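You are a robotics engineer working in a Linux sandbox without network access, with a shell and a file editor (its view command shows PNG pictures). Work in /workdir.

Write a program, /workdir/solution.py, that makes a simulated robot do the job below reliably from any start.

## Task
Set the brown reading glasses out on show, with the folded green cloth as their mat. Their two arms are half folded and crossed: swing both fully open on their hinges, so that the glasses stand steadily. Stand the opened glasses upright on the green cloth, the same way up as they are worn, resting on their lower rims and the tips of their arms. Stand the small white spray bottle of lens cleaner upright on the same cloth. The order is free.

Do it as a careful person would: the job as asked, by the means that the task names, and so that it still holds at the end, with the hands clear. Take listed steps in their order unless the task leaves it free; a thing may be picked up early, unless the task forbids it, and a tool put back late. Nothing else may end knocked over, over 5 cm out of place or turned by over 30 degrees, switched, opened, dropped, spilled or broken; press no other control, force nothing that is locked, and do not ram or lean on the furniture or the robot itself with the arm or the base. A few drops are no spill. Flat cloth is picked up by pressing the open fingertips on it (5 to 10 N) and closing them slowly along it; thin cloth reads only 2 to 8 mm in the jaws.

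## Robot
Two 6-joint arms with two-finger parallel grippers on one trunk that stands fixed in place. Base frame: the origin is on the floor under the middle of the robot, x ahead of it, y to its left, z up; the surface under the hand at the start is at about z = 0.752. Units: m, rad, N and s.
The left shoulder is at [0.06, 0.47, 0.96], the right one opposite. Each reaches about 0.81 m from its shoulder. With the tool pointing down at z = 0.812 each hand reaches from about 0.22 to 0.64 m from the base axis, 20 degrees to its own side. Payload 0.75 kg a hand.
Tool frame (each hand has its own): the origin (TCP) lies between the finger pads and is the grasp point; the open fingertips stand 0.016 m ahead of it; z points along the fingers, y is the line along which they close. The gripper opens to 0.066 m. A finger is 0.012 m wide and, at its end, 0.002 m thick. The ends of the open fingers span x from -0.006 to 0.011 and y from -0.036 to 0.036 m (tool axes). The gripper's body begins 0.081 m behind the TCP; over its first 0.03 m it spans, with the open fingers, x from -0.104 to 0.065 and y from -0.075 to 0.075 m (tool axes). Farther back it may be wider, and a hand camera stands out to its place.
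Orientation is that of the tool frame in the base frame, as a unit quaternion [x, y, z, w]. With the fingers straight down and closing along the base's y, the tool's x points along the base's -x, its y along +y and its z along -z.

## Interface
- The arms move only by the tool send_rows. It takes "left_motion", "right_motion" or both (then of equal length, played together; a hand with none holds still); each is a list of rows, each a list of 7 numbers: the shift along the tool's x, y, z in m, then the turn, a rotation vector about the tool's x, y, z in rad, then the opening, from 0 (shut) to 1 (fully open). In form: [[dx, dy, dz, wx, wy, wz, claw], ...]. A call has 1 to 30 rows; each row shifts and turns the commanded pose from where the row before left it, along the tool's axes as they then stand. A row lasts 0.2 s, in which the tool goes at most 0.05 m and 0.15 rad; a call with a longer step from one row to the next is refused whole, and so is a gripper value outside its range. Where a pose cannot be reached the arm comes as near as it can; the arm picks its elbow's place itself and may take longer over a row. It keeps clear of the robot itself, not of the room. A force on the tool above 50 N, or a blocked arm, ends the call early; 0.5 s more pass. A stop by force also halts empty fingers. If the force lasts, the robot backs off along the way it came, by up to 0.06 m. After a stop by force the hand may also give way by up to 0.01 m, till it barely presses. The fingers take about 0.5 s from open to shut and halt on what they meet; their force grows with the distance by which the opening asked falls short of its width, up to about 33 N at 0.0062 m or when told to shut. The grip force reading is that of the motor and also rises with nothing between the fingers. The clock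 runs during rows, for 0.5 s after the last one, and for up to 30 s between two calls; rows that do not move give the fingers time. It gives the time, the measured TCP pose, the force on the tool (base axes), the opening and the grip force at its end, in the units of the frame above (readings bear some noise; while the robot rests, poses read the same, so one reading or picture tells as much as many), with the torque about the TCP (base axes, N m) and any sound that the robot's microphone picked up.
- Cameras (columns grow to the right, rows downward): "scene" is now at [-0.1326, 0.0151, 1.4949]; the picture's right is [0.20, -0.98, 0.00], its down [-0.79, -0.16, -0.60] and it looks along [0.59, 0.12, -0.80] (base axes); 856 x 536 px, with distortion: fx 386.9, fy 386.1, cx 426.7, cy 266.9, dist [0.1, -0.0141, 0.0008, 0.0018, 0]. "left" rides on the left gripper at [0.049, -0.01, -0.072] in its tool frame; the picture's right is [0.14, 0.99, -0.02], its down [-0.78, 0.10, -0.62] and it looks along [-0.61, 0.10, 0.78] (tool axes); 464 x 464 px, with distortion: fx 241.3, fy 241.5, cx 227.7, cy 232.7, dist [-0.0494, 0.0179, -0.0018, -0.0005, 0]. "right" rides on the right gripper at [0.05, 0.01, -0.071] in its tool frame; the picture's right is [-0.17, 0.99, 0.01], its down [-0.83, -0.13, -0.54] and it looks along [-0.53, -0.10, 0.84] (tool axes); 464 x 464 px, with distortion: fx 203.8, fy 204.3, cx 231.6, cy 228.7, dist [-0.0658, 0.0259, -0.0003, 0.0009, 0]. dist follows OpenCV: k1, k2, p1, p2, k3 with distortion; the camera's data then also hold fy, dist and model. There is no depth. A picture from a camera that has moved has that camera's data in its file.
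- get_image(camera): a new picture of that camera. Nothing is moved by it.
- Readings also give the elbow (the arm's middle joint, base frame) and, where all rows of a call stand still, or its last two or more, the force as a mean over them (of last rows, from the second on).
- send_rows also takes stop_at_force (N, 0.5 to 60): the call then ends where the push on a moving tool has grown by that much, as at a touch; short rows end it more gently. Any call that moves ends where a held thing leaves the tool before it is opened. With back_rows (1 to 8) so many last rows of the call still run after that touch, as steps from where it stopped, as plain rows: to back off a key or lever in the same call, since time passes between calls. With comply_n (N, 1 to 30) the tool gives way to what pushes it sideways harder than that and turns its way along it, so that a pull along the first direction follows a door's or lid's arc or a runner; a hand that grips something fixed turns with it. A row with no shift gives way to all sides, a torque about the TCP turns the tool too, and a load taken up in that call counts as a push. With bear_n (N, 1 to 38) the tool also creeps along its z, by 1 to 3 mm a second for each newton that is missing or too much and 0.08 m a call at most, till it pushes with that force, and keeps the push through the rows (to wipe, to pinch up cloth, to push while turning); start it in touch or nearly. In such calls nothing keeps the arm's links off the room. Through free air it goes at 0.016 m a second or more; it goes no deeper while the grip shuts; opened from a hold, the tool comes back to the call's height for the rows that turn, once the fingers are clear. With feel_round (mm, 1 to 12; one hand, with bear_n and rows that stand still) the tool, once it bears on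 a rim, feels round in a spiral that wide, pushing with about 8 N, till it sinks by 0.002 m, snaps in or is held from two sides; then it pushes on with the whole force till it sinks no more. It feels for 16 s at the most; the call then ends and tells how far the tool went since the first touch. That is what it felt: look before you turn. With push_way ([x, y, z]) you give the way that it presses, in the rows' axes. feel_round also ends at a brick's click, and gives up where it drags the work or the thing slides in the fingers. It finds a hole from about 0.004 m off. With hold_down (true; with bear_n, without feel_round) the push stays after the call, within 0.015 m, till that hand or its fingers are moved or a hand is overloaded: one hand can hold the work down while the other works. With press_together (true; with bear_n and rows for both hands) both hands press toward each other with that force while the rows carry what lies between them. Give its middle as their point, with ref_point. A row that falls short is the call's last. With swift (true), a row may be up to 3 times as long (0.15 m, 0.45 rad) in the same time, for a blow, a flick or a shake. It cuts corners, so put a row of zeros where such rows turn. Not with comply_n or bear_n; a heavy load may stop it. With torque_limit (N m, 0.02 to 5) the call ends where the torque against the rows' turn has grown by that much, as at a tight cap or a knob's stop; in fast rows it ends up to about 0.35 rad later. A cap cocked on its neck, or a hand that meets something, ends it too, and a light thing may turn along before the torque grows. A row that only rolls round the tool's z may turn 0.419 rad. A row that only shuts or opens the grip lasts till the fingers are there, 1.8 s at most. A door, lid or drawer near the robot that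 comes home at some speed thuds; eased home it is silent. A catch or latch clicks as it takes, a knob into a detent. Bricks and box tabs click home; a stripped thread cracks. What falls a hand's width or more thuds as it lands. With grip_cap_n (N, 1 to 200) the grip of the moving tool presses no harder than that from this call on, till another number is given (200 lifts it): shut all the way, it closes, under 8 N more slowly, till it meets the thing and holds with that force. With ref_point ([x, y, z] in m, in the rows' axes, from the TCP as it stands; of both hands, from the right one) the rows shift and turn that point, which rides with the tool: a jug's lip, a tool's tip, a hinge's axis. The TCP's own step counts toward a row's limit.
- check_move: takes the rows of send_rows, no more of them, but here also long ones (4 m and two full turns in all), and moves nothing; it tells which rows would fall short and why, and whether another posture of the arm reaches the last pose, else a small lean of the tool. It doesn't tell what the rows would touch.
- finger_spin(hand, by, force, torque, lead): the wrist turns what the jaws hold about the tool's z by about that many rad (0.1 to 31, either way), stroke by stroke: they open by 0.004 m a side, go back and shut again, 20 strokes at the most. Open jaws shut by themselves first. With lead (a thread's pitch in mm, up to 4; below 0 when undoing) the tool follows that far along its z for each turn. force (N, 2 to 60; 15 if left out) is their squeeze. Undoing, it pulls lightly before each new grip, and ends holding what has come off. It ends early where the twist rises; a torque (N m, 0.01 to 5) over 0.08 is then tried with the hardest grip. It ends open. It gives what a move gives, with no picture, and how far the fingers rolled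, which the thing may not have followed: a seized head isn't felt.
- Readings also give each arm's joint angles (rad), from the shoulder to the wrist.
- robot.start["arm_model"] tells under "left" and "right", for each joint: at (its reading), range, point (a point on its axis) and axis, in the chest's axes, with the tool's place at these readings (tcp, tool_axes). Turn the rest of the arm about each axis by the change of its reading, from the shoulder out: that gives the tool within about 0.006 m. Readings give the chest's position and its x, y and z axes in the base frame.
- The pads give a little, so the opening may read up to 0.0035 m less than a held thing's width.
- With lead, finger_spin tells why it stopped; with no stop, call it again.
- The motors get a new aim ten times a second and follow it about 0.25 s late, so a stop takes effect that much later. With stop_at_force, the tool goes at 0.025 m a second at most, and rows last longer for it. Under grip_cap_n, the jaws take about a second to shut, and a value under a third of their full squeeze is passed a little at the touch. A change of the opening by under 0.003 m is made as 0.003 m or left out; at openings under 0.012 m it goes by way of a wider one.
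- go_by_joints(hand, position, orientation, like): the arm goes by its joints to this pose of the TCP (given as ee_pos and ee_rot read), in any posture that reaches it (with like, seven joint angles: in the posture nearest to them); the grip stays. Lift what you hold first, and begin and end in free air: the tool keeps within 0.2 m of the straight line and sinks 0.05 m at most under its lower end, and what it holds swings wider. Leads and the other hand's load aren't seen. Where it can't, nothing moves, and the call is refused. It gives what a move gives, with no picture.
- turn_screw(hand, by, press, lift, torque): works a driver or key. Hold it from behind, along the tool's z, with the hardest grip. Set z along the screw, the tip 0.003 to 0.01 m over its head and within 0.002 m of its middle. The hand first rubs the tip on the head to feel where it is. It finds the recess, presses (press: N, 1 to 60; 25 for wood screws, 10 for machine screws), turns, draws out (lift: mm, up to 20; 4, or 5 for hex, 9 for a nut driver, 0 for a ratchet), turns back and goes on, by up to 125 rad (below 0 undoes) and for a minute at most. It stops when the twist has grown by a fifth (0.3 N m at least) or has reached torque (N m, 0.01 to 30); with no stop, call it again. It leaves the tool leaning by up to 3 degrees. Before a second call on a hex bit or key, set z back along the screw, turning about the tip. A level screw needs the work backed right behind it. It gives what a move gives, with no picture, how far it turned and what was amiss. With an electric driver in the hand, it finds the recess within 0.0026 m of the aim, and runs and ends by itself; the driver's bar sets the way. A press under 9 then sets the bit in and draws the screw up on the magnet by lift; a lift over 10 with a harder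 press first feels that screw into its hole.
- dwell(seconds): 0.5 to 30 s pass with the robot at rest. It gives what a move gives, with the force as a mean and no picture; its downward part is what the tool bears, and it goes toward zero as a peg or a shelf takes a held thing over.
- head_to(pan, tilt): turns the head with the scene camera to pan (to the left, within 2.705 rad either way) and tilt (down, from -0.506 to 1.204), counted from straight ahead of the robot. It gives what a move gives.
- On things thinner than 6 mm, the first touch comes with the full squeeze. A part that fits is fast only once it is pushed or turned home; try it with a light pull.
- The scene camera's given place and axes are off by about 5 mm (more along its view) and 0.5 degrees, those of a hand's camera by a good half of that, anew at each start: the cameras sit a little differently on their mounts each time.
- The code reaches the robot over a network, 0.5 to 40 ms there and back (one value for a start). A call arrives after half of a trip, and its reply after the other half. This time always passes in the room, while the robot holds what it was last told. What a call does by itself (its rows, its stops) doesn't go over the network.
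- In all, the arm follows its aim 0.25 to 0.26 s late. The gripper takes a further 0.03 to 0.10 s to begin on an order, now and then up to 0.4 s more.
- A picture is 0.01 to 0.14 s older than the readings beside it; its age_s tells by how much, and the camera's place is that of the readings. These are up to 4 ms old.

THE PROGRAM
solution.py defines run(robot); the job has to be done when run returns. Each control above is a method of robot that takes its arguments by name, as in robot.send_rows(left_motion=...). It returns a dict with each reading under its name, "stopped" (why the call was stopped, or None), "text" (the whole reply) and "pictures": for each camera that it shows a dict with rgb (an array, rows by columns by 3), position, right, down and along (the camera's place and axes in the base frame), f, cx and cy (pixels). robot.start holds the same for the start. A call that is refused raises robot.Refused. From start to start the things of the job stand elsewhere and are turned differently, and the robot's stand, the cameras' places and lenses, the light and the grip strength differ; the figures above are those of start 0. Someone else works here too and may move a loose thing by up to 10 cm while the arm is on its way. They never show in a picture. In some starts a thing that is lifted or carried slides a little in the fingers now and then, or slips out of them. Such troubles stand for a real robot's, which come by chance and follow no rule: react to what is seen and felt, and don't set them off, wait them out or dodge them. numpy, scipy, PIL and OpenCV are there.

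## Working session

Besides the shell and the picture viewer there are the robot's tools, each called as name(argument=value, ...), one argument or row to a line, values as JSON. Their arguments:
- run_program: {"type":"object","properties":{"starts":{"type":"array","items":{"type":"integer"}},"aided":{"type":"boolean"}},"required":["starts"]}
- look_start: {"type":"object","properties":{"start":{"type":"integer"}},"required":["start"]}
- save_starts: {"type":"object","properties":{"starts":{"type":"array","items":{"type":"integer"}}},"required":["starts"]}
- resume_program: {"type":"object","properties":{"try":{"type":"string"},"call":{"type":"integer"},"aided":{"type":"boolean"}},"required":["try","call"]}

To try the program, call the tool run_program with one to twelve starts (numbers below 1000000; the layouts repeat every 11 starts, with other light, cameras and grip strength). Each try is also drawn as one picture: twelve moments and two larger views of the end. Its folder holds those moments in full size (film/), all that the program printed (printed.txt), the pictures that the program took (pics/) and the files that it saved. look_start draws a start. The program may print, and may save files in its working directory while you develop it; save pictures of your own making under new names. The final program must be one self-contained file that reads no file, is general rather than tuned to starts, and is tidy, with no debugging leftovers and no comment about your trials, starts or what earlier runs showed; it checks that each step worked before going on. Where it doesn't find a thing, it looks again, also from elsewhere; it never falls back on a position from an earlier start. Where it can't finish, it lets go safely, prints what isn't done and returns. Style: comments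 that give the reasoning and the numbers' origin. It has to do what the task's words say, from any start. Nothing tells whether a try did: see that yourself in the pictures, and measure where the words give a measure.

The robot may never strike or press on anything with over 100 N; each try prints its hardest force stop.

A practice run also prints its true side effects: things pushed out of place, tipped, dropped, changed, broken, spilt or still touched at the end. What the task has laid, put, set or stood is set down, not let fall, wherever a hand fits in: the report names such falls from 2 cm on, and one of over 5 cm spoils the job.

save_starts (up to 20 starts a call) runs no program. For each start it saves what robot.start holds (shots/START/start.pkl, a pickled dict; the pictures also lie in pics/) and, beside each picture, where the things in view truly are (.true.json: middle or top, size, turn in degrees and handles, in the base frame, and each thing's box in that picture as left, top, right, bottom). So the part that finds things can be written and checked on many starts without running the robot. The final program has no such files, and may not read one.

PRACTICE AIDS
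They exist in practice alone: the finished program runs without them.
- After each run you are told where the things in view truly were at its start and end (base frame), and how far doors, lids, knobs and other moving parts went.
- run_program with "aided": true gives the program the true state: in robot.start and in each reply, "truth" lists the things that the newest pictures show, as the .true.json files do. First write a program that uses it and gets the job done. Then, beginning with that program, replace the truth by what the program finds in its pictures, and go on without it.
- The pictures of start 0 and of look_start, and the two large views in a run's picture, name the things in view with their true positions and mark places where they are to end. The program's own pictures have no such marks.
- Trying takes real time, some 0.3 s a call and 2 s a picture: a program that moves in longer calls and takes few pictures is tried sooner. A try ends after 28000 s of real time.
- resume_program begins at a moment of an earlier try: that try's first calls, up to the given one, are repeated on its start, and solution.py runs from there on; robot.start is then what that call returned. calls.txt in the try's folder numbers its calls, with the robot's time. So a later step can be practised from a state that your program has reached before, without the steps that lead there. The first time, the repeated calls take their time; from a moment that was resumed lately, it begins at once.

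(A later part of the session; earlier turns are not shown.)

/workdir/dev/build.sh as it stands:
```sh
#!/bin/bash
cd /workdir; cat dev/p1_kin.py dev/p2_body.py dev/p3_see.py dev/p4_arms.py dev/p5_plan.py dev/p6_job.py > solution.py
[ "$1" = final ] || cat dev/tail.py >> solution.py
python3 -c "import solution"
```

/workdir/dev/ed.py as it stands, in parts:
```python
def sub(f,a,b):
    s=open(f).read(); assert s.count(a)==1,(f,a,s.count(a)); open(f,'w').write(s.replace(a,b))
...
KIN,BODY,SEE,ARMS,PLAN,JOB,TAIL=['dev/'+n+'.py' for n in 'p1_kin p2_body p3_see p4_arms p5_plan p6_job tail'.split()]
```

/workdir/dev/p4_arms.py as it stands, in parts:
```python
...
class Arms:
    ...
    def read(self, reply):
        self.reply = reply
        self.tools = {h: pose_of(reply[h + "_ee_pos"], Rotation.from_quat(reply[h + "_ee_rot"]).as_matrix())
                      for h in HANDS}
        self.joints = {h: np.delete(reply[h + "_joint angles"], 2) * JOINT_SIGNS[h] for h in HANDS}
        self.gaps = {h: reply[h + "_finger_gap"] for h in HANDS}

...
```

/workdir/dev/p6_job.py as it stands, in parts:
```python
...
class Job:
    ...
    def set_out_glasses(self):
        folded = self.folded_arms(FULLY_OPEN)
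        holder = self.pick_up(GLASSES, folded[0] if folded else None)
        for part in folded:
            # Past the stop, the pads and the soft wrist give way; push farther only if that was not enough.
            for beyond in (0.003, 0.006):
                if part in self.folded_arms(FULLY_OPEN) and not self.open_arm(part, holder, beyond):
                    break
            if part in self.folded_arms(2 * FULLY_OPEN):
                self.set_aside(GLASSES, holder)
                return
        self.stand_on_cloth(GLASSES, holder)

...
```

```bash
cd /workdir && cat dev/p3_see.py
```

```text
# ---------------------------------------------------------------- pictures

PLATFORM_EDGE, PLATFORM_TOP = 0.18, 0.835  # the robot's own plate, from the scene pictures
SEARCH_STEP = 0.011  # about four pixels of the scene camera
FINEST_WIRE = 1.4  # pixels
BINS = 8  # line directions told apart in the evidence maps


def blur(image, sigma):
    return cv2.GaussianBlur(image, (0, 0), sigma)


def slid(image, du, dv):
    """The image as read at an offset of (du, dv) pixels."""
    return cv2.warpAffine(image, np.float32([[1, 0, du], [0, 1, dv]]), image.shape[1::-1],
                          flags=cv2.INTER_LINEAR | cv2.WARP_INVERSE_MAP, borderMode=cv2.BORDER_REPLICATE)


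def flanks(image, distance):
    """For each line direction: the image read on either side of the line."""
    for angle in np.arange(BINS) * np.pi / BINS:
        du, dv = -np.sin(angle) * distance, np.cos(angle) * distance
        yield slid(image, du, dv), slid(image, -du, -dv)


def squashed(maps, half):
    """Keep what is line-like, not spot-like, and scale it to 0..1 (0.5 at `half`)."""
    maps = np.maximum(np.array(maps), 0)
    maps = np.maximum(maps - 0.5 * np.roll(maps, BINS // 2, axis=0), 0)
    return maps / (maps + np.float32(half))


class View:
    """An undistorted picture, with the state of the arms when it was taken."""

    def __init__(self, camera, picture, joints, tools, gaps):
        self.camera, self.joints, self.tools, self.gaps = camera, joints, tools, gaps
        self.focal = np.array([picture["f"], picture.get("fy", picture["f"])])
        self.middle = np.array([picture["cx"], picture["cy"]])
        matrix = np.array([[self.focal[0], 0, self.middle[0]], [0, self.focal[1], self.middle[1]], [0, 0, 1]])
        rgb = np.ascontiguousarray(picture["rgb"])
        self.height, self.width = rgb.shape[:2]
        u, v = cv2.initUndistortRectifyMap(matrix, np.array(picture.get("dist", np.zeros(5)), float), None,
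                                           matrix, (self.width, self.height), cv2.CV_32FC1)
        self.rgb = cv2.remap(rgb, u, v, cv2.INTER_CUBIC, borderMode=cv2.BORDER_REPLICATE)
        # In logarithms, brightness and colour cast drop out of differences; 12 tames the grain in the dark.
        self.log = np.log(self.rgb.astype(np.float32) + 12)
        red, green, blue = blur(self.log, 0.6).transpose(2, 0, 1)
        self.green = green - np.maximum(red, blue)
        self.white = (red + green) / 2  # the desk mat is bluish, so blue is left out
        self.bright = np.percentile(self.white, 95)
        axes = np.column_stack([picture["right"], picture["down"], picture["along"]])
        self.given = pose_of(picture["position"], Rotation.from_matrix(axes).as_matrix())
        self.clear = ((u > 2) & (v > 2) & (u < self.width - 3) & (v < self.height - 3)).astype(np.uint8)
        self.clear[[0, -1]] = self.clear[:, [0, -1]] = 0

    def pixels(self, points):
        """Pixels of points given in the camera's axes."""
        return points[..., :2] / np.maximum(points[..., 2:], 0.005) * self.focal + self.middle

    def cells(self, pixels):
        """Row and column indices; what is outside the picture falls on its blank border."""
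        return (np.clip(pixels[..., 1] + 0.5, 0, self.height - 1).astype(int),
                np.clip(pixels[..., 0] + 0.5, 0, self.width - 1).astype(int))

    def on_level(self, eye, pixels, height):
        """Where the rays of these pixels meet a level plane."""
        rays = np.column_stack([(pixels - self.middle) / self.focal, np.ones(len(pixels))]) @ eye[:3, :3].T
        return eye[:3, 3] + rays * ((height - eye[2, 3]) / np.minimum(rays[:, 2:], -1e-3))

    def mask_robot(self, eye, true_joints):
        """Blank out what the robot's own fingers, arms and plate hide."""
        def blank(points):
            cv2.fillConvexPoly(self.clear, cv2.convexHull(self.pixels(points).round().astype(np.int32)), 0)

        for hand in HANDS:
            own = hand == self.camera
            to_camera = (inverse(self.given) @ self.tools[hand] if own
                         else inverse(eye) @ tool_at(hand, true_joints[hand]))
            for corners in finger_corners(self.gaps[hand]):
                blank(apply(to_camera, corners))
            if not own:
                balls = arm_balls(hand, tool_at(hand, true_joints[hand]), self.gaps[hand])[FINGER_BALLS:]
                for centre, radius in zip(apply(inverse(eye), balls[:, :3]), balls[:, 3]):
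                    if centre[2] > radius:
                        cv2.circle(self.clear, tuple(int(c) for c in self.pixels(centre)),
                                   int(radius / centre[2] * self.focal[0]), 0, -1)
        if eye[2, 3] > PLATFORM_TOP:
            grid = np.indices((self.width, self.height)).T.reshape(-1, 2)
            hidden = self.on_level(eye, grid, PLATFORM_TOP)[:, 0] < PLATFORM_EDGE + 0.005
            self.clear[hidden.reshape(self.clear.shape)] = 0


# ---------------------------------------------------------------- the things' shapes
# A thing's state is x, y, z of its foot, yaw, pitch, roll, size, and for the glasses the
# two fold angles. Outlines are in the thing's own axes and were triangulated from hand
# camera pictures. Each gives points, their tangents and the number of their part.

def strokes(*curves):
    """Join polylines, each given with its part's number, into one outline."""
    return (np.vstack([c for c, _ in curves]), np.vstack([unit(np.gradient(c, axis=0)) for c, _ in curves]),
            np.concatenate([np.full(len(c), part) for c, part in curves]))


def state_pose(state):
    return pose_of(state[:3], rot_z(state[3]) @ rot_y(state[4]) @ rot_x(state[5]))


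def pose_state(pose, near):
    """Place and angles of a pose, each angle within half a turn of those of the state `near`."""
    m = pose[:3, :3]
    angles = np.array([np.arctan2(m[1, 0], m[0, 0]), -np.arcsin(np.clip(m[2, 0], -1, 1)),
                       np.arctan2(m[2, 1], m[2, 2])])
    return np.r_[pose[:3, 3], near[3:6] + wrap(angles - near[3:6])]


class Shape:
    """SIZES and YAWS set the grid of a search; EXTRA is the usual size (and folds) of the thing.

    FEET are the discs (x, y, z, radius) on which it is to stand in the end, and PINCHED
    are points that come to lie midway between the pads when it is gripped."""
    WIRE = 0.0  # the breadth of the outline itself

    def likeness(self, view, eye, state):
        """How well (0..1) the colours within the outline suit the thing."""
        return 1.0

    @staticmethod
    def colours(view, eye, state, points, image):
        """The image's values at those of the thing's points that are in sight."""
        cells = view.cells(view.pixels(apply(inverse(eye) @ state_pose(state), points * state[6])))
        seen = view.clear[cells] > 0
        return image[cells][seen] if seen.any() else 0 * image[cells]

    def outline_from(self, eye, state):
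        return self.outline(apply(inverse(state_pose(state)), eye[:3, 3]) / state[6])

    def bent(self, states, points, parts):
        return points[None]

    def placed(self, states, points, parts):
        """Outline points in the base frame, for each of many states."""
        turns = Rotation.from_euler("ZYX", states[:, 3:6]).as_matrix() * states[:, 6, None, None]
        return self.bent(states, points, parts) @ turns.transpose(0, 2, 1) + states[:, None, :3]


class Glasses(Shape):
    """The unit is the distance of the hinges; x runs to the left hinge, y back along the arms.

    Parts: 0 the front, 1 the left arm, 2 the right arm. A fold of 0 is fully open."""
    name = "glasses"
    HINGE = np.array([0.5, -0.3, 0.231])
    BRIDGE = np.array([0.0, -0.372, 0.24])
    MIDDLE = np.array([0.0, 0.1, 0.15])
    PINCHED = BRIDGE + [[0.1, 0, 0], [-0.1, 0, 0], [0, 0, -0.12]]
    FEET = np.array([[0.27, -0.365, 0, 0], [-0.27, -0.365, 0, 0], [0.472, 0.69, 0, 0], [-0.472, 0.69, 0, 0]])
    SIDES = {1: 1, 2: -1}
    WIRE = 0.003
    SIZES, YAWS = (0.108, 0.122, 0.138, 0.155), 36
    EXTRA, EXTRA_SIGMA = [0.131, 38 * DEG, 38 * DEG], [0.015, 5 * DEG, 5 * DEG]
    # Along an arm from its hinge: length, inward curve and drop.
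    ARM = np.array([[0, 0, 0], [0.42, 0, 0.021], [0.65, 0.003, 0.036], [0.73, 0.007, 0.05],
                    [0.8, 0.011, 0.073], [0.86, 0.015, 0.108], [0.92, 0.02, 0.157], [0.99, 0.028, 0.215]])

    def arm_points(self, part, lengths):
        """Points of an open arm at these lengths from its hinge."""
        inward, drop = (np.interp(lengths, self.ARM[:, 0], self.ARM[:, k]) for k in (1, 2))
        return (self.HINGE + np.column_stack([-inward, lengths, -drop])) * [self.SIDES[part], 1, 1]

    def outline(self, eye=None):
        t = np.linspace(0, 2 * np.pi, 28, endpoint=False)
        r = 1 - 0.031 * np.sin(2 * t) - 0.009 * np.cos(3 * t) + 0.04 * np.sin(3 * t) - 0.018 * np.cos(4 * t)
        x, z = 0.1984 * r * np.cos(t), 0.1585 * r * np.sin(t)
        rim = np.column_stack([0.269 + x, -0.358 + 0.085 * x + 0.04 * z, 0.1727 + z])
        u = np.linspace(-1, 1, 4)
        bridge = np.column_stack([0.05 * u, -0.38 + 0.006 * u * u, 0.245 - 0.013 * u * u])
        lengths = np.linspace(0.04, 0.98, 30)
        return strokes((rim, 0), (rim * [-1, 1, 1], 0), (bridge, 0),
                       (self.arm_points(1, lengths), 1), (self.arm_points(2, lengths), 2))

    def balls(self, state):
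        points, _, parts = (a[::4] for a in self.outline())
        return np.column_stack([self.bent(state[None], points, parts)[0] * state[6], np.full(len(points), 0.005)])

    def bent(self, states, points, parts):
        side = np.array([0, 1, -1])[parts]
        angle = np.column_stack([np.zeros(len(states)), states[:, 7], -states[:, 8]])
        cos, sin = np.cos(angle)[:, parts], np.sin(angle)[:, parts]
        x, y = points[:, 0] - side * self.HINGE[0], points[:, 1] - self.HINGE[1]
        return np.stack([cos * x - sin * y + side * self.HINGE[0], sin * x + cos * y + self.HINGE[1],
                         np.broadcast_to(points[:, 2], cos.shape)], axis=-1)

    def evidence(self, view, width):
        """Thin lines that are redder (and rather darker) than both their sides."""
        brown = blur(view.log[..., 0] - 1.15 * view.log[..., 1], 0.55 + 0.17 * width)
        return squashed([brown - (a + b) / 2 - 0.3 * abs(a - b) for a, b in flanks(brown, 1.3 + width)], 0.08)


class Bottle(Shape):
    """Round about z, in m at size 1. Parts: 0 and 1 the two sides, 2 the ends."""
    name = "bottle"
    # Height and radius up the body and shoulder, the pump's collar and the cap.
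    PROFILES = ([(0.004, 0.016), (0.056, 0.016), (0.062, 0.0148), (0.067, 0.012)],
                [(0.074, 0.0117), (0.084, 0.0117)], [(0.09, 0.0092), (0.108, 0.0088)])
    RADIUS, HEIGHT = 0.016, 0.11
    MIDDLE, FEET = UP * 0.05, np.array([[0, 0, 0, RADIUS]])
    PINCHED = np.outer([0, 0.09], UP)
    SIZES, YAWS, EXTRA, EXTRA_SIGMA = (0.85, 0.95, 1.05, 1.15), 1, [1.0], [0.1]

    def balls(self, state):
        return np.array([[0, 0, z, r] for z, r in ((0.014, 0.018), (0.035, 0.018), (0.056, 0.018),
                                                   (0.08, 0.014), (0.101, 0.012))]) * state[6]

    def outline(self, eye):
        toward = heading(eye)
        curves = []
        for part, side in enumerate((1, -1)):
            for profile in map(np.array, self.PROFILES):
                z = np.linspace(profile[0, 0], profile[-1, 0], int(np.ptp(profile[:, 0]) / 0.003) + 1)
                r = np.interp(z, *profile.T)
                # The angle round the axis at which the line of sight grazes the surface.
                graze = (r + np.gradient(r, z) * (eye[2] - z)) / np.hypot(eye[0], eye[1])
                keep = abs(graze) < 0.7
                angle = toward + side * np.arccos(np.clip(graze, -1, 1))
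                if keep.sum() > 1:
                    curves.append((np.column_stack([r * np.cos(angle), r * np.sin(angle), z])[keep], part))
        for z, r, facing, count in ((0.0012, 0.0152, eye[2] < 0, 10), (0.1095, 0.0084, eye[2] > self.HEIGHT, 7)):
            angle = toward + np.pi * facing + np.linspace(-1.2, 1.2, count)
            curves.append((np.column_stack([r * np.cos(angle), r * np.sin(angle), np.full(count, z)]), 2))
        return strokes(*curves)

    def likeness(self, view, eye, state):
        """Light, smooth inside, and lighter or less blue than what lies on both sides of it."""
        toward = heading(apply(inverse(state_pose(state)), eye[:3, 3]))
        across = np.array([-np.sin(toward), np.cos(toward), 0])
        heights = np.r_[np.linspace(0.008, 0.056, 10), 0.078, 0.094, 0.1, 0.105]
        radii = np.interp(heights, *np.vstack(self.PROFILES).T)

        def whiteness(offsets):
            return self.colours(view, eye, state, np.outer(heights, UP) + np.outer(offsets, across), view.white)

        inside = np.concatenate([whiteness(share * radii) for share in (-0.45, 0, 0.45)])
        level = np.median(inside)
        stands_out = min(np.clip((level - whiteness(side * (radii + 0.006))) / 0.15, -1, 1).mean() for side in (1, -1))
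        return (np.clip(2 - (view.bright - level) / 0.4, 0, 1)
                * np.clip(1.5 - np.abs(inside - level).mean() / 0.25, 0, 1) * (0.75 + 0.25 * stands_out))

    def evidence(self, view, width):
        """Edges of brightness or tint: in shadow the bottle is no lighter than the desk mat."""
        light = blur(view.log.mean(axis=2), 0.8)
        tint = blur(view.log[..., 2] - view.log[..., :2].mean(axis=2), 1.2)
        return squashed([np.hypot(a - b, 1.5 * (c - d))
                         for (a, b), (c, d) in zip(flanks(light, 1.0), flanks(tint, 1.3))], 0.06)


class Cloth(Shape):
    """In m at size 1, with y along its longer side. All of its outline is part 0."""
    name = "cloth"
    CORNERS = np.array([[-79, 82, 8], [75.5, 82.5, 11], [80, -61, 12], [60, -85, 7], [-79.5, -72, 10],
                        [-79, 78, 1], [74, 76, 1], [75, -66, 1], [-79, -66, 1]]) / 1000
    TOP_LAYER = np.array([[-78, 80], [75, 81], [78, -62], [-78, -69]]) / 1000  # the lower layers stick out
    TOP, MIDDLE = 0.0135, UP * 0.01
    SIZES, YAWS, EXTRA, EXTRA_SIGMA = (0.85, 1.0, 1.15), 24, [1.0], [0.1]

    def outline(self, eye):
        shadow = (self.CORNERS[:, :2] - eye[:2]) / (eye[2] - self.CORNERS[:, 2:])
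        hull = self.CORNERS[cv2.convexHull(shadow.astype(np.float32), returnPoints=False).ravel()]
        return strokes(*[(a + (b - a) * np.linspace(0.06, 0.94, 20)[:, None], 0)
                         for a, b in zip(hull, np.roll(hull, 1, axis=0)) if np.linalg.norm(b - a) > 0.06])

    def likeness(self, view, eye, state):
        inside = np.mgrid[-0.06:0.061:0.02, -0.06:0.061:0.02, 0.01:0.011].reshape(3, -1).T
        return float(np.median(self.colours(view, eye, state, inside, view.green)) > 0.15)

    def evidence(self, view, width):
        rgb = blur(view.rgb.astype(np.float32), 0.8)
        green = np.clip((rgb[..., 1] - np.maximum(rgb[..., 0], rgb[..., 2])), -5, None)
< truncated lines 279-335 >
            disc = cv2.getStructuringElement(cv2.MORPH_ELLIPSE, (2 * int(0.6 * level) + 1,) * 2)
            spread = [np.array([blur(cv2.dilate(m * m, disc), 0.6 * level) for m in maps]) for maps in self.maps]
            self.softened[level] = np.array([maps - 0.7 * blur(maps.mean(axis=0), 2 + level)
                                             for maps in spread]) * self.view.clear
        return self.softened[level]

    def outline(self, state, every=1):
        return tuple(a[::every] for a in self.shape.outline_from(self.eye, state))

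    def drawn(self, states, outline):
        """For each of many states: the outline's pixels, its directions, and which evidence maps apply there."""
        points, tangents, parts = outline
        both = self.shape.placed(states, np.vstack([points, points + 1e-3 * tangents]), np.tile(parts, 2))
        points, ahead = np.split(apply(inverse(self.eye), both), 2, axis=1)
        pixels = self.view.pixels(points)
        directions = self.view.pixels(ahead) - pixels
        bins = np.rint(np.arctan2(directions[..., 1], directions[..., 0]) * BINS / np.pi).astype(int) % BINS
        octaves = np.clip(np.rint(self.octaves(points)), self.finest, self.broadest).astype(int)
        return pixels, directions, octaves - self.finest, bins

    def scores(self, states, outline, level):
        scores = []
        for batch in np.array_split(states, len(states) // 3000 + 1):
            pixels, _, octaves, bins = self.drawn(batch, outline)
            scores.append(self.soft(level)[(octaves, bins, *self.view.cells(pixels))].mean(axis=1))
        return np.concatenate(scores)

    def slopes(self, state, outline):
        """The outline's derivatives by the state, in grains: pixels, or more where a wire looks broad."""
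        pixels, _, octaves, _ = self.drawn(state + 1e-5 * np.eye(len(state) + 1, len(state), -1), outline)
        grains = np.maximum(1, FINEST_WIRE * 2 ** (self.finest + octaves[0]) / 4.5)
        return (pixels[1:] - pixels[0]).transpose(1, 2, 0) / 1e-5 / grains[:, None, None], grains

    def climb(self, mean, cov, crowd):
        """The best state within the expected scatter: keep the best guesses and scatter them ever less."""
        outline = self.outline(mean, every=2)
        in_sight = self.view.clear[self.view.cells(self.drawn(mean[None], outline)[0][0])] > 0
        slopes = self.slopes(mean, outline)[0][in_sight]
        metric = np.einsum("pik,pil->kl", slopes, slopes) / (len(slopes) + 1)
        scatter = np.sqrt(np.trace(metric @ cov))  # in pixels
        states = mean + self.draw(1.5 * cov, crowd)
        states[0] = mean
        for level in [n for n in (8, 5, 5, 3, 3, 2, 2, 1) if n <= max(3, scatter / 2)]:
            best = states[np.argsort(-self.scores(states, outline, level))[:crowd // 80]]
            step = np.linalg.inv(np.linalg.inv(cov) * 4 + metric * 8 / level ** 2)
            states = np.vstack([best, np.repeat(best, 20, axis=0) + self.draw(step, 20 * len(best))])
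        return best[0]

    def draw(self, cov, count):
        return self.random.standard_normal((count, len(cov))) @ np.linalg.cholesky(cov).T

    def peaks(self, state, outline, grains, reach):
        """At each point of the outline: its pixel and normal, and the offset and strength of the best evidence."""
        pixels, directions, octaves, bins = (a[0] for a in self.drawn(state[None], outline))
        normals = unit(directions)[:, ::-1] * [-1, 1]
        steps = np.arange(-reach, reach + 0.01, 0.25)
        grid = (pixels[:, None] + (normals * grains[:, None])[:, None] * steps[:, None]).astype(np.float32)
        profiles = np.array([[cv2.remap(m, grid, None, cv2.INTER_CUBIC) for m in maps] for maps in self.maps])
        profiles = profiles[octaves, bins, np.arange(len(pixels))]
        best = (profiles * np.exp(-0.2 * (steps / reach) ** 4)).argmax(axis=1)
        inner = (best > 0) & (best < len(steps) - 1)
        return pixels, normals, steps[best], np.maximum(profiles[np.arange(len(best)), best], 0) * inner

    def refine(self, state, mean, cov):
        """Robust least squares on the distances across the outline, held by the expectation."""
        prior = np.linalg.inv(cov)
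        clear = cv2.erode(self.view.clear, np.ones((5, 5), np.uint8))
        for reach in (4, 3, 3, 2.5, 2.5, 2.5):
            outline = self.outline(state)
            slopes, grains = self.slopes(state, outline)
            pixels, normals, offsets, strength = self.peaks(state, outline, grains, reach)
            seen = clear[self.view.cells(pixels)] > 0
            near = 1 / (1 + (offsets / (0.4 * reach)) ** 2)
            # Neighbouring points err together, so each counts as if it were only good to 1.3 pixels.
            weights = seen * near * np.minimum(strength / 0.6, 1) ** 2 / 1.3 ** 2
            across = np.einsum("pi,pik->pk", normals, slopes)
            information = across.T @ (weights[:, None] * across)
            free = information @ state + across.T @ (weights * offsets)
            state = np.linalg.solve(information + prior, free + prior @ mean)
        surprise = np.sqrt((state - mean) @ prior @ (state - mean))
        return Fit(state, free, information, surprise, outline[2], seen, strength * np.exp(-(offsets / 1.5) ** 4))

    def fit(self, mean, cov, crowd=2500, spreads=(0.02, 0.2, 1)):
        """The best of the fits begun near the expectation and far from it; a far one has to be clearly better."""
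        fits = [self.refine(self.climb(mean, cov * spread, crowd), mean, cov) for spread in spreads]
        fit = max(fits, key=lambda fit: fit.merit() - 0.006 * fit.surprise ** 2)
        fit.likeness = self.shape.likeness(self.view, self.eye, fit.state)
        return fit

    def search(self, places, like, sizes, yaws, sigma, count):
        """Try the state `like` at all these places, sizes and yaws, and fit the best `count` of them."""
        places = places[self.view.clear[self.view.cells(self.view.pixels(apply(inverse(self.eye), places)))] > 0]
        if len(places) == 0:
            return []
        states = np.tile(like, (len(places), len(sizes), yaws, 1))
        states[..., :3] = places[:, None, None]
        # Yaws count from the way to the camera, so that one outline serves for a round thing.
        states[..., 3] += heading((self.eye[:3, 3] - places).T)[:, None, None] + np.arange(yaws) * 2 * np.pi / yaws
        states[..., 6] = np.array(sizes)[:, None]
        outline = self.outline(states[len(states) // 2, 0, 0])
        states = states.reshape(-1, len(like))
        pixels_per_m = self.view.focal[0] / np.linalg.norm(places.mean(axis=0) - self.eye[:3, 3])
        level = int(np.clip(round(0.7 * SEARCH_STEP * pixels_per_m), 2, 8))
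        for every, keep in ((max(len(outline[0]) // 13, 1), 800 * count), (2, 60 * count)):
            if len(states) > keep:
                states = states[np.argsort(-self.scores(states, [a[::every] for a in outline], level))[:keep]]
        states = states[np.argsort(-self.scores(states, outline, level))]
        fits = []
        while len(states) and len(fits) < count:
            if self.shape.likeness(self.view, self.eye, states[0]) > 0.4:
                fits.append(self.fit(states[0], np.diag(np.square(sigma)), 800, [1]))
                states = states[(np.linalg.norm(states[:, :2] - states[0, :2], axis=1) > 0.02)
                                | (abs(wrap(states[:, 3] - states[0, 3])) > 0.3)]
            else:
                states = states[1:]
        return fits


# ---------------------------------------------------------------- what the robot believes

class Belief:
    """One Kalman filter over the things, the desk's height and the robot's own errors.

    The joints' true angles differ from their readings by offsets and by sag, and the cameras
    sit a little off their given places. Every outline that is fitted tells about all of these,
    so the arms calibrate themselves as they look. A held thing is kept relative to its hand."""

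    def __init__(self, joints=None):
        self.x, self.cov, self.at = np.zeros(0), np.zeros((0, 0)), {}
        self.holder = {}
        self.reset("desk", [0.75], [0.05])  # about 0.752, give or take 8 percent
        self.reset("view", np.zeros(6), np.ones(6))
        self.reset("scene camera", np.zeros(6), [0.004, 0.004, 0.008] + [0.45 * DEG] * 3)
        for hand in HANDS:
            self.reset(hand, np.zeros(9), np.array([1.2, 1.5, 2, 3, 3, 3, 0.7, 0.7, 0.7]) * DEG)
            self.reset(hand + " camera", np.zeros(6), [0.002, 0.002, 0.003] + [0.3 * DEG] * 3)
        for hand, q in (joints or {}).items():
            # The fingertips lie degrees but only millimetres from their reading: the offsets largely cancel.
            self.learn_zero(lambda x: (tool_at(hand, self.true_joints(hand, q, x)) - tool_at(hand, q))[:3, 3],
                            [0.005] * 3)

    def __getitem__(self, name):
        return self.x[self.at[name]].copy()

    def __contains__(self, name):
        return name in self.at

    def copy(self):
        return copy.deepcopy(self)

    def restore(self, earlier):
        vars(self).update(vars(earlier.copy()))

    def sigma(self, name):
        return np.sqrt(np.diag(self.cov)[self.at[name]])

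    def reset(self, name, mean, sigma, which=slice(None)):
        """Start (some of) a block's numbers afresh."""
        if name not in self.at:
            self.at[name] = np.arange(len(self.x), len(self.x) + len(mean))
            self.x, self.cov = np.r_[self.x, mean], block_diag(self.cov, np.eye(len(mean)))
        index = self.at[name][which]
        self.cov[index, :] = self.cov[:, index] = 0
        self.x[index], self.cov[index, index] = mean, np.square(sigma)

    def loosen(self, name, sigma):
        """Allow for an unknown change of a block's first numbers."""
        index = self.at[name][:len(sigma)]
        self.cov[index, index] += np.square(sigma)

    def slip(self, name, sigma):
        """Allow for a held thing having slid along the tool's axes and turned about them."""
        index, undo, state = self.at[name][:6], self.holder[name][1], self[name]
        _, slopes = self.linear(lambda six: pose_state(inverse(undo) @ nudge(six) @ undo @ state_pose(state), state),
                                np.zeros(6))
        self.cov[np.ix_(index, index)] += slopes @ np.diag(np.square(sigma)) @ slopes.T

    def linear(self, function, x):
        """Value and derivatives of a function of the filter's numbers."""
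        value = np.atleast_1d(function(x))
        return value, np.column_stack([(function(x + step) - value) / 1e-6 for step in 1e-6 * np.eye(len(x))])

    def learn(self, function, information, free):
        """Take in a measurement of function(x), given as information matrix and vector."""
        x = self.x
        for _ in range(3):
            value, slopes = self.linear(function, x)
            spread = self.cov @ slopes.T
            gain = spread @ np.linalg.inv(np.eye(len(value)) + information @ slopes @ spread)
            x = self.x + gain @ (free - information @ (value + slopes @ (self.x - x)))
        cov = self.cov - gain @ information @ spread.T
        self.x, self.cov = x, (cov + cov.T) / 2

    def learn_zero(self, function, sigma):
        self.learn(function, np.diag(1 / np.square(sigma)), np.zeros(len(sigma)))

    def true_joints(self, hand, q, x=None):
        errors = (self.x if x is None else x)[self.at[hand]]
        # Sag grows with the level lever of what hangs beyond shoulder, elbow and wrist.
        upper, fore = np.sin(q[1] + ELBOW_CRANK), np.sin(q[1] + q[2])
        tool = np.sin(q[1] + q[2]) * np.cos(q[4]) + np.cos(q[1] + q[2]) * np.sin(q[4]) * np.cos(q[3])
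        sag = errors[6:] * [upper - 0.7, fore - 1 + tool / 3, tool]
        return q + errors[:6] + [0, sag[0], sag[1], 0, sag[2], 0]

    def correction(self, hand, q, x=None):
        """What turns a pose that is read at the joint angles q into the true one."""
        return tool_at(hand, self.true_joints(hand, q, x)) @ inverse(tool_at(hand, q))

    def eye(self, view, x=None):
        """The true pose of a picture's camera."""
        x = self.x if x is None else x
        eye = view.given @ nudge(x[self.at[view.camera + " camera"]] + x[self.at["view"]])
        return self.correction(view.camera, view.joints[view.camera], x) @ eye if view.camera in HANDS else eye

    def pose(self, name, arms, x=None):
        """A thing's pose, with the arms as they stand in `arms` (a view or the robot)."""
        pose = state_pose((self.x if x is None else x)[self.at[name]])
        if name in self.holder:
            hand, undo = self.holder[name]
            pose = self.correction(hand, arms.joints[hand], x) @ arms.tools[hand] @ undo @ pose
        return pose

    def hand_over(self, name, arms, hand):
        """From now on the thing rides with this hand, or (None) stays where it is."""
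        index, pose = self.at[name][:6], self.pose(name, arms)
        near = pose_state(pose, self[name])
        undo = None if hand is None else inverse(arms.tools[hand])

        def rewritten(x):
            pose = self.pose(name, arms, x)
            if hand is not None:
                pose = inverse(self.correction(hand, arms.joints[hand], x)) @ pose
            x = x.copy()
            x[index] = pose_state(pose, near)
            return x

        self.x, slopes = self.linear(rewritten, self.x)
        self.cov = slopes @ self.cov @ slopes.T
        self.holder.pop(name, None)
        if hand is not None:
            self.holder[name] = hand, undo

    def begin(self, view):
        """Open a new picture. Play in the joints puts each one a little off the calibration."""
        shift, turn = (0.001, 0.3 * DEG) if view.camera in HANDS else (0.0003, 0.03 * DEG)
        self.reset("view", np.zeros(6), [shift] * 3 + [turn] * 3)
        view.mask_robot(self.eye(view), {hand: self.true_joints(hand, view.joints[hand]) for hand in HANDS})

    def apparent(self, name, view):
        """The function that gives a thing's state as it seems from where the camera is now believed to be."""
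        eye = self.eye(view)
        near = pose_state(self.pose(name, view), self[name])
        return lambda x: np.r_[pose_state(eye @ inverse(self.eye(view, x)) @ self.pose(name, view, x), near),
                               x[self.at[name][6:]]]

    def expect(self, name, view):
        mean, slopes = self.linear(self.apparent(name, view), self.x)
        return mean, slopes @ self.cov @ slopes.T + 1e-10 * np.eye(len(mean))

    def match(self, shape, view):
        """Fit a thing near where it is expected."""
        mean, cov = self.expect(shape.name, view)
        eye = self.eye(view)
        points, _, parts = shape.outline_from(eye, mean)
        return Matcher(shape, view, eye, shape.placed(mean[None], points, parts)[0]).fit(mean, cov)

    def accept(self, shape, view, fit):
        self.learn(self.apparent(shape.name, view), fit.information, fit.free)
```

```bash
cd /workdir && cat dev/ed.py && python3 - <<'E'
exec(open('dev/ed.py').read())
sub(JOB,"for beyond in (0.003, 0.006):","for beyond in (0.006, 0.009):")
E
dev/build.sh; nproc
```

```text
def sub(f,a,b):
    s=open(f).read(); assert s.count(a)==1,(f,a,s.count(a)); open(f,'w').write(s.replace(a,b))
def between(f,a,b,new):
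    s=open(f).read(); i=s.index(a); j=s.index(b,i); open(f,'w').write(s[:i]+new+s[j:])
KIN,BODY,SEE,ARMS,PLAN,JOB,TAIL=['dev/'+n+'.py' for n in 'p1_kin p2_body p3_see p4_arms p5_plan p6_job tail'.split()]
2
```

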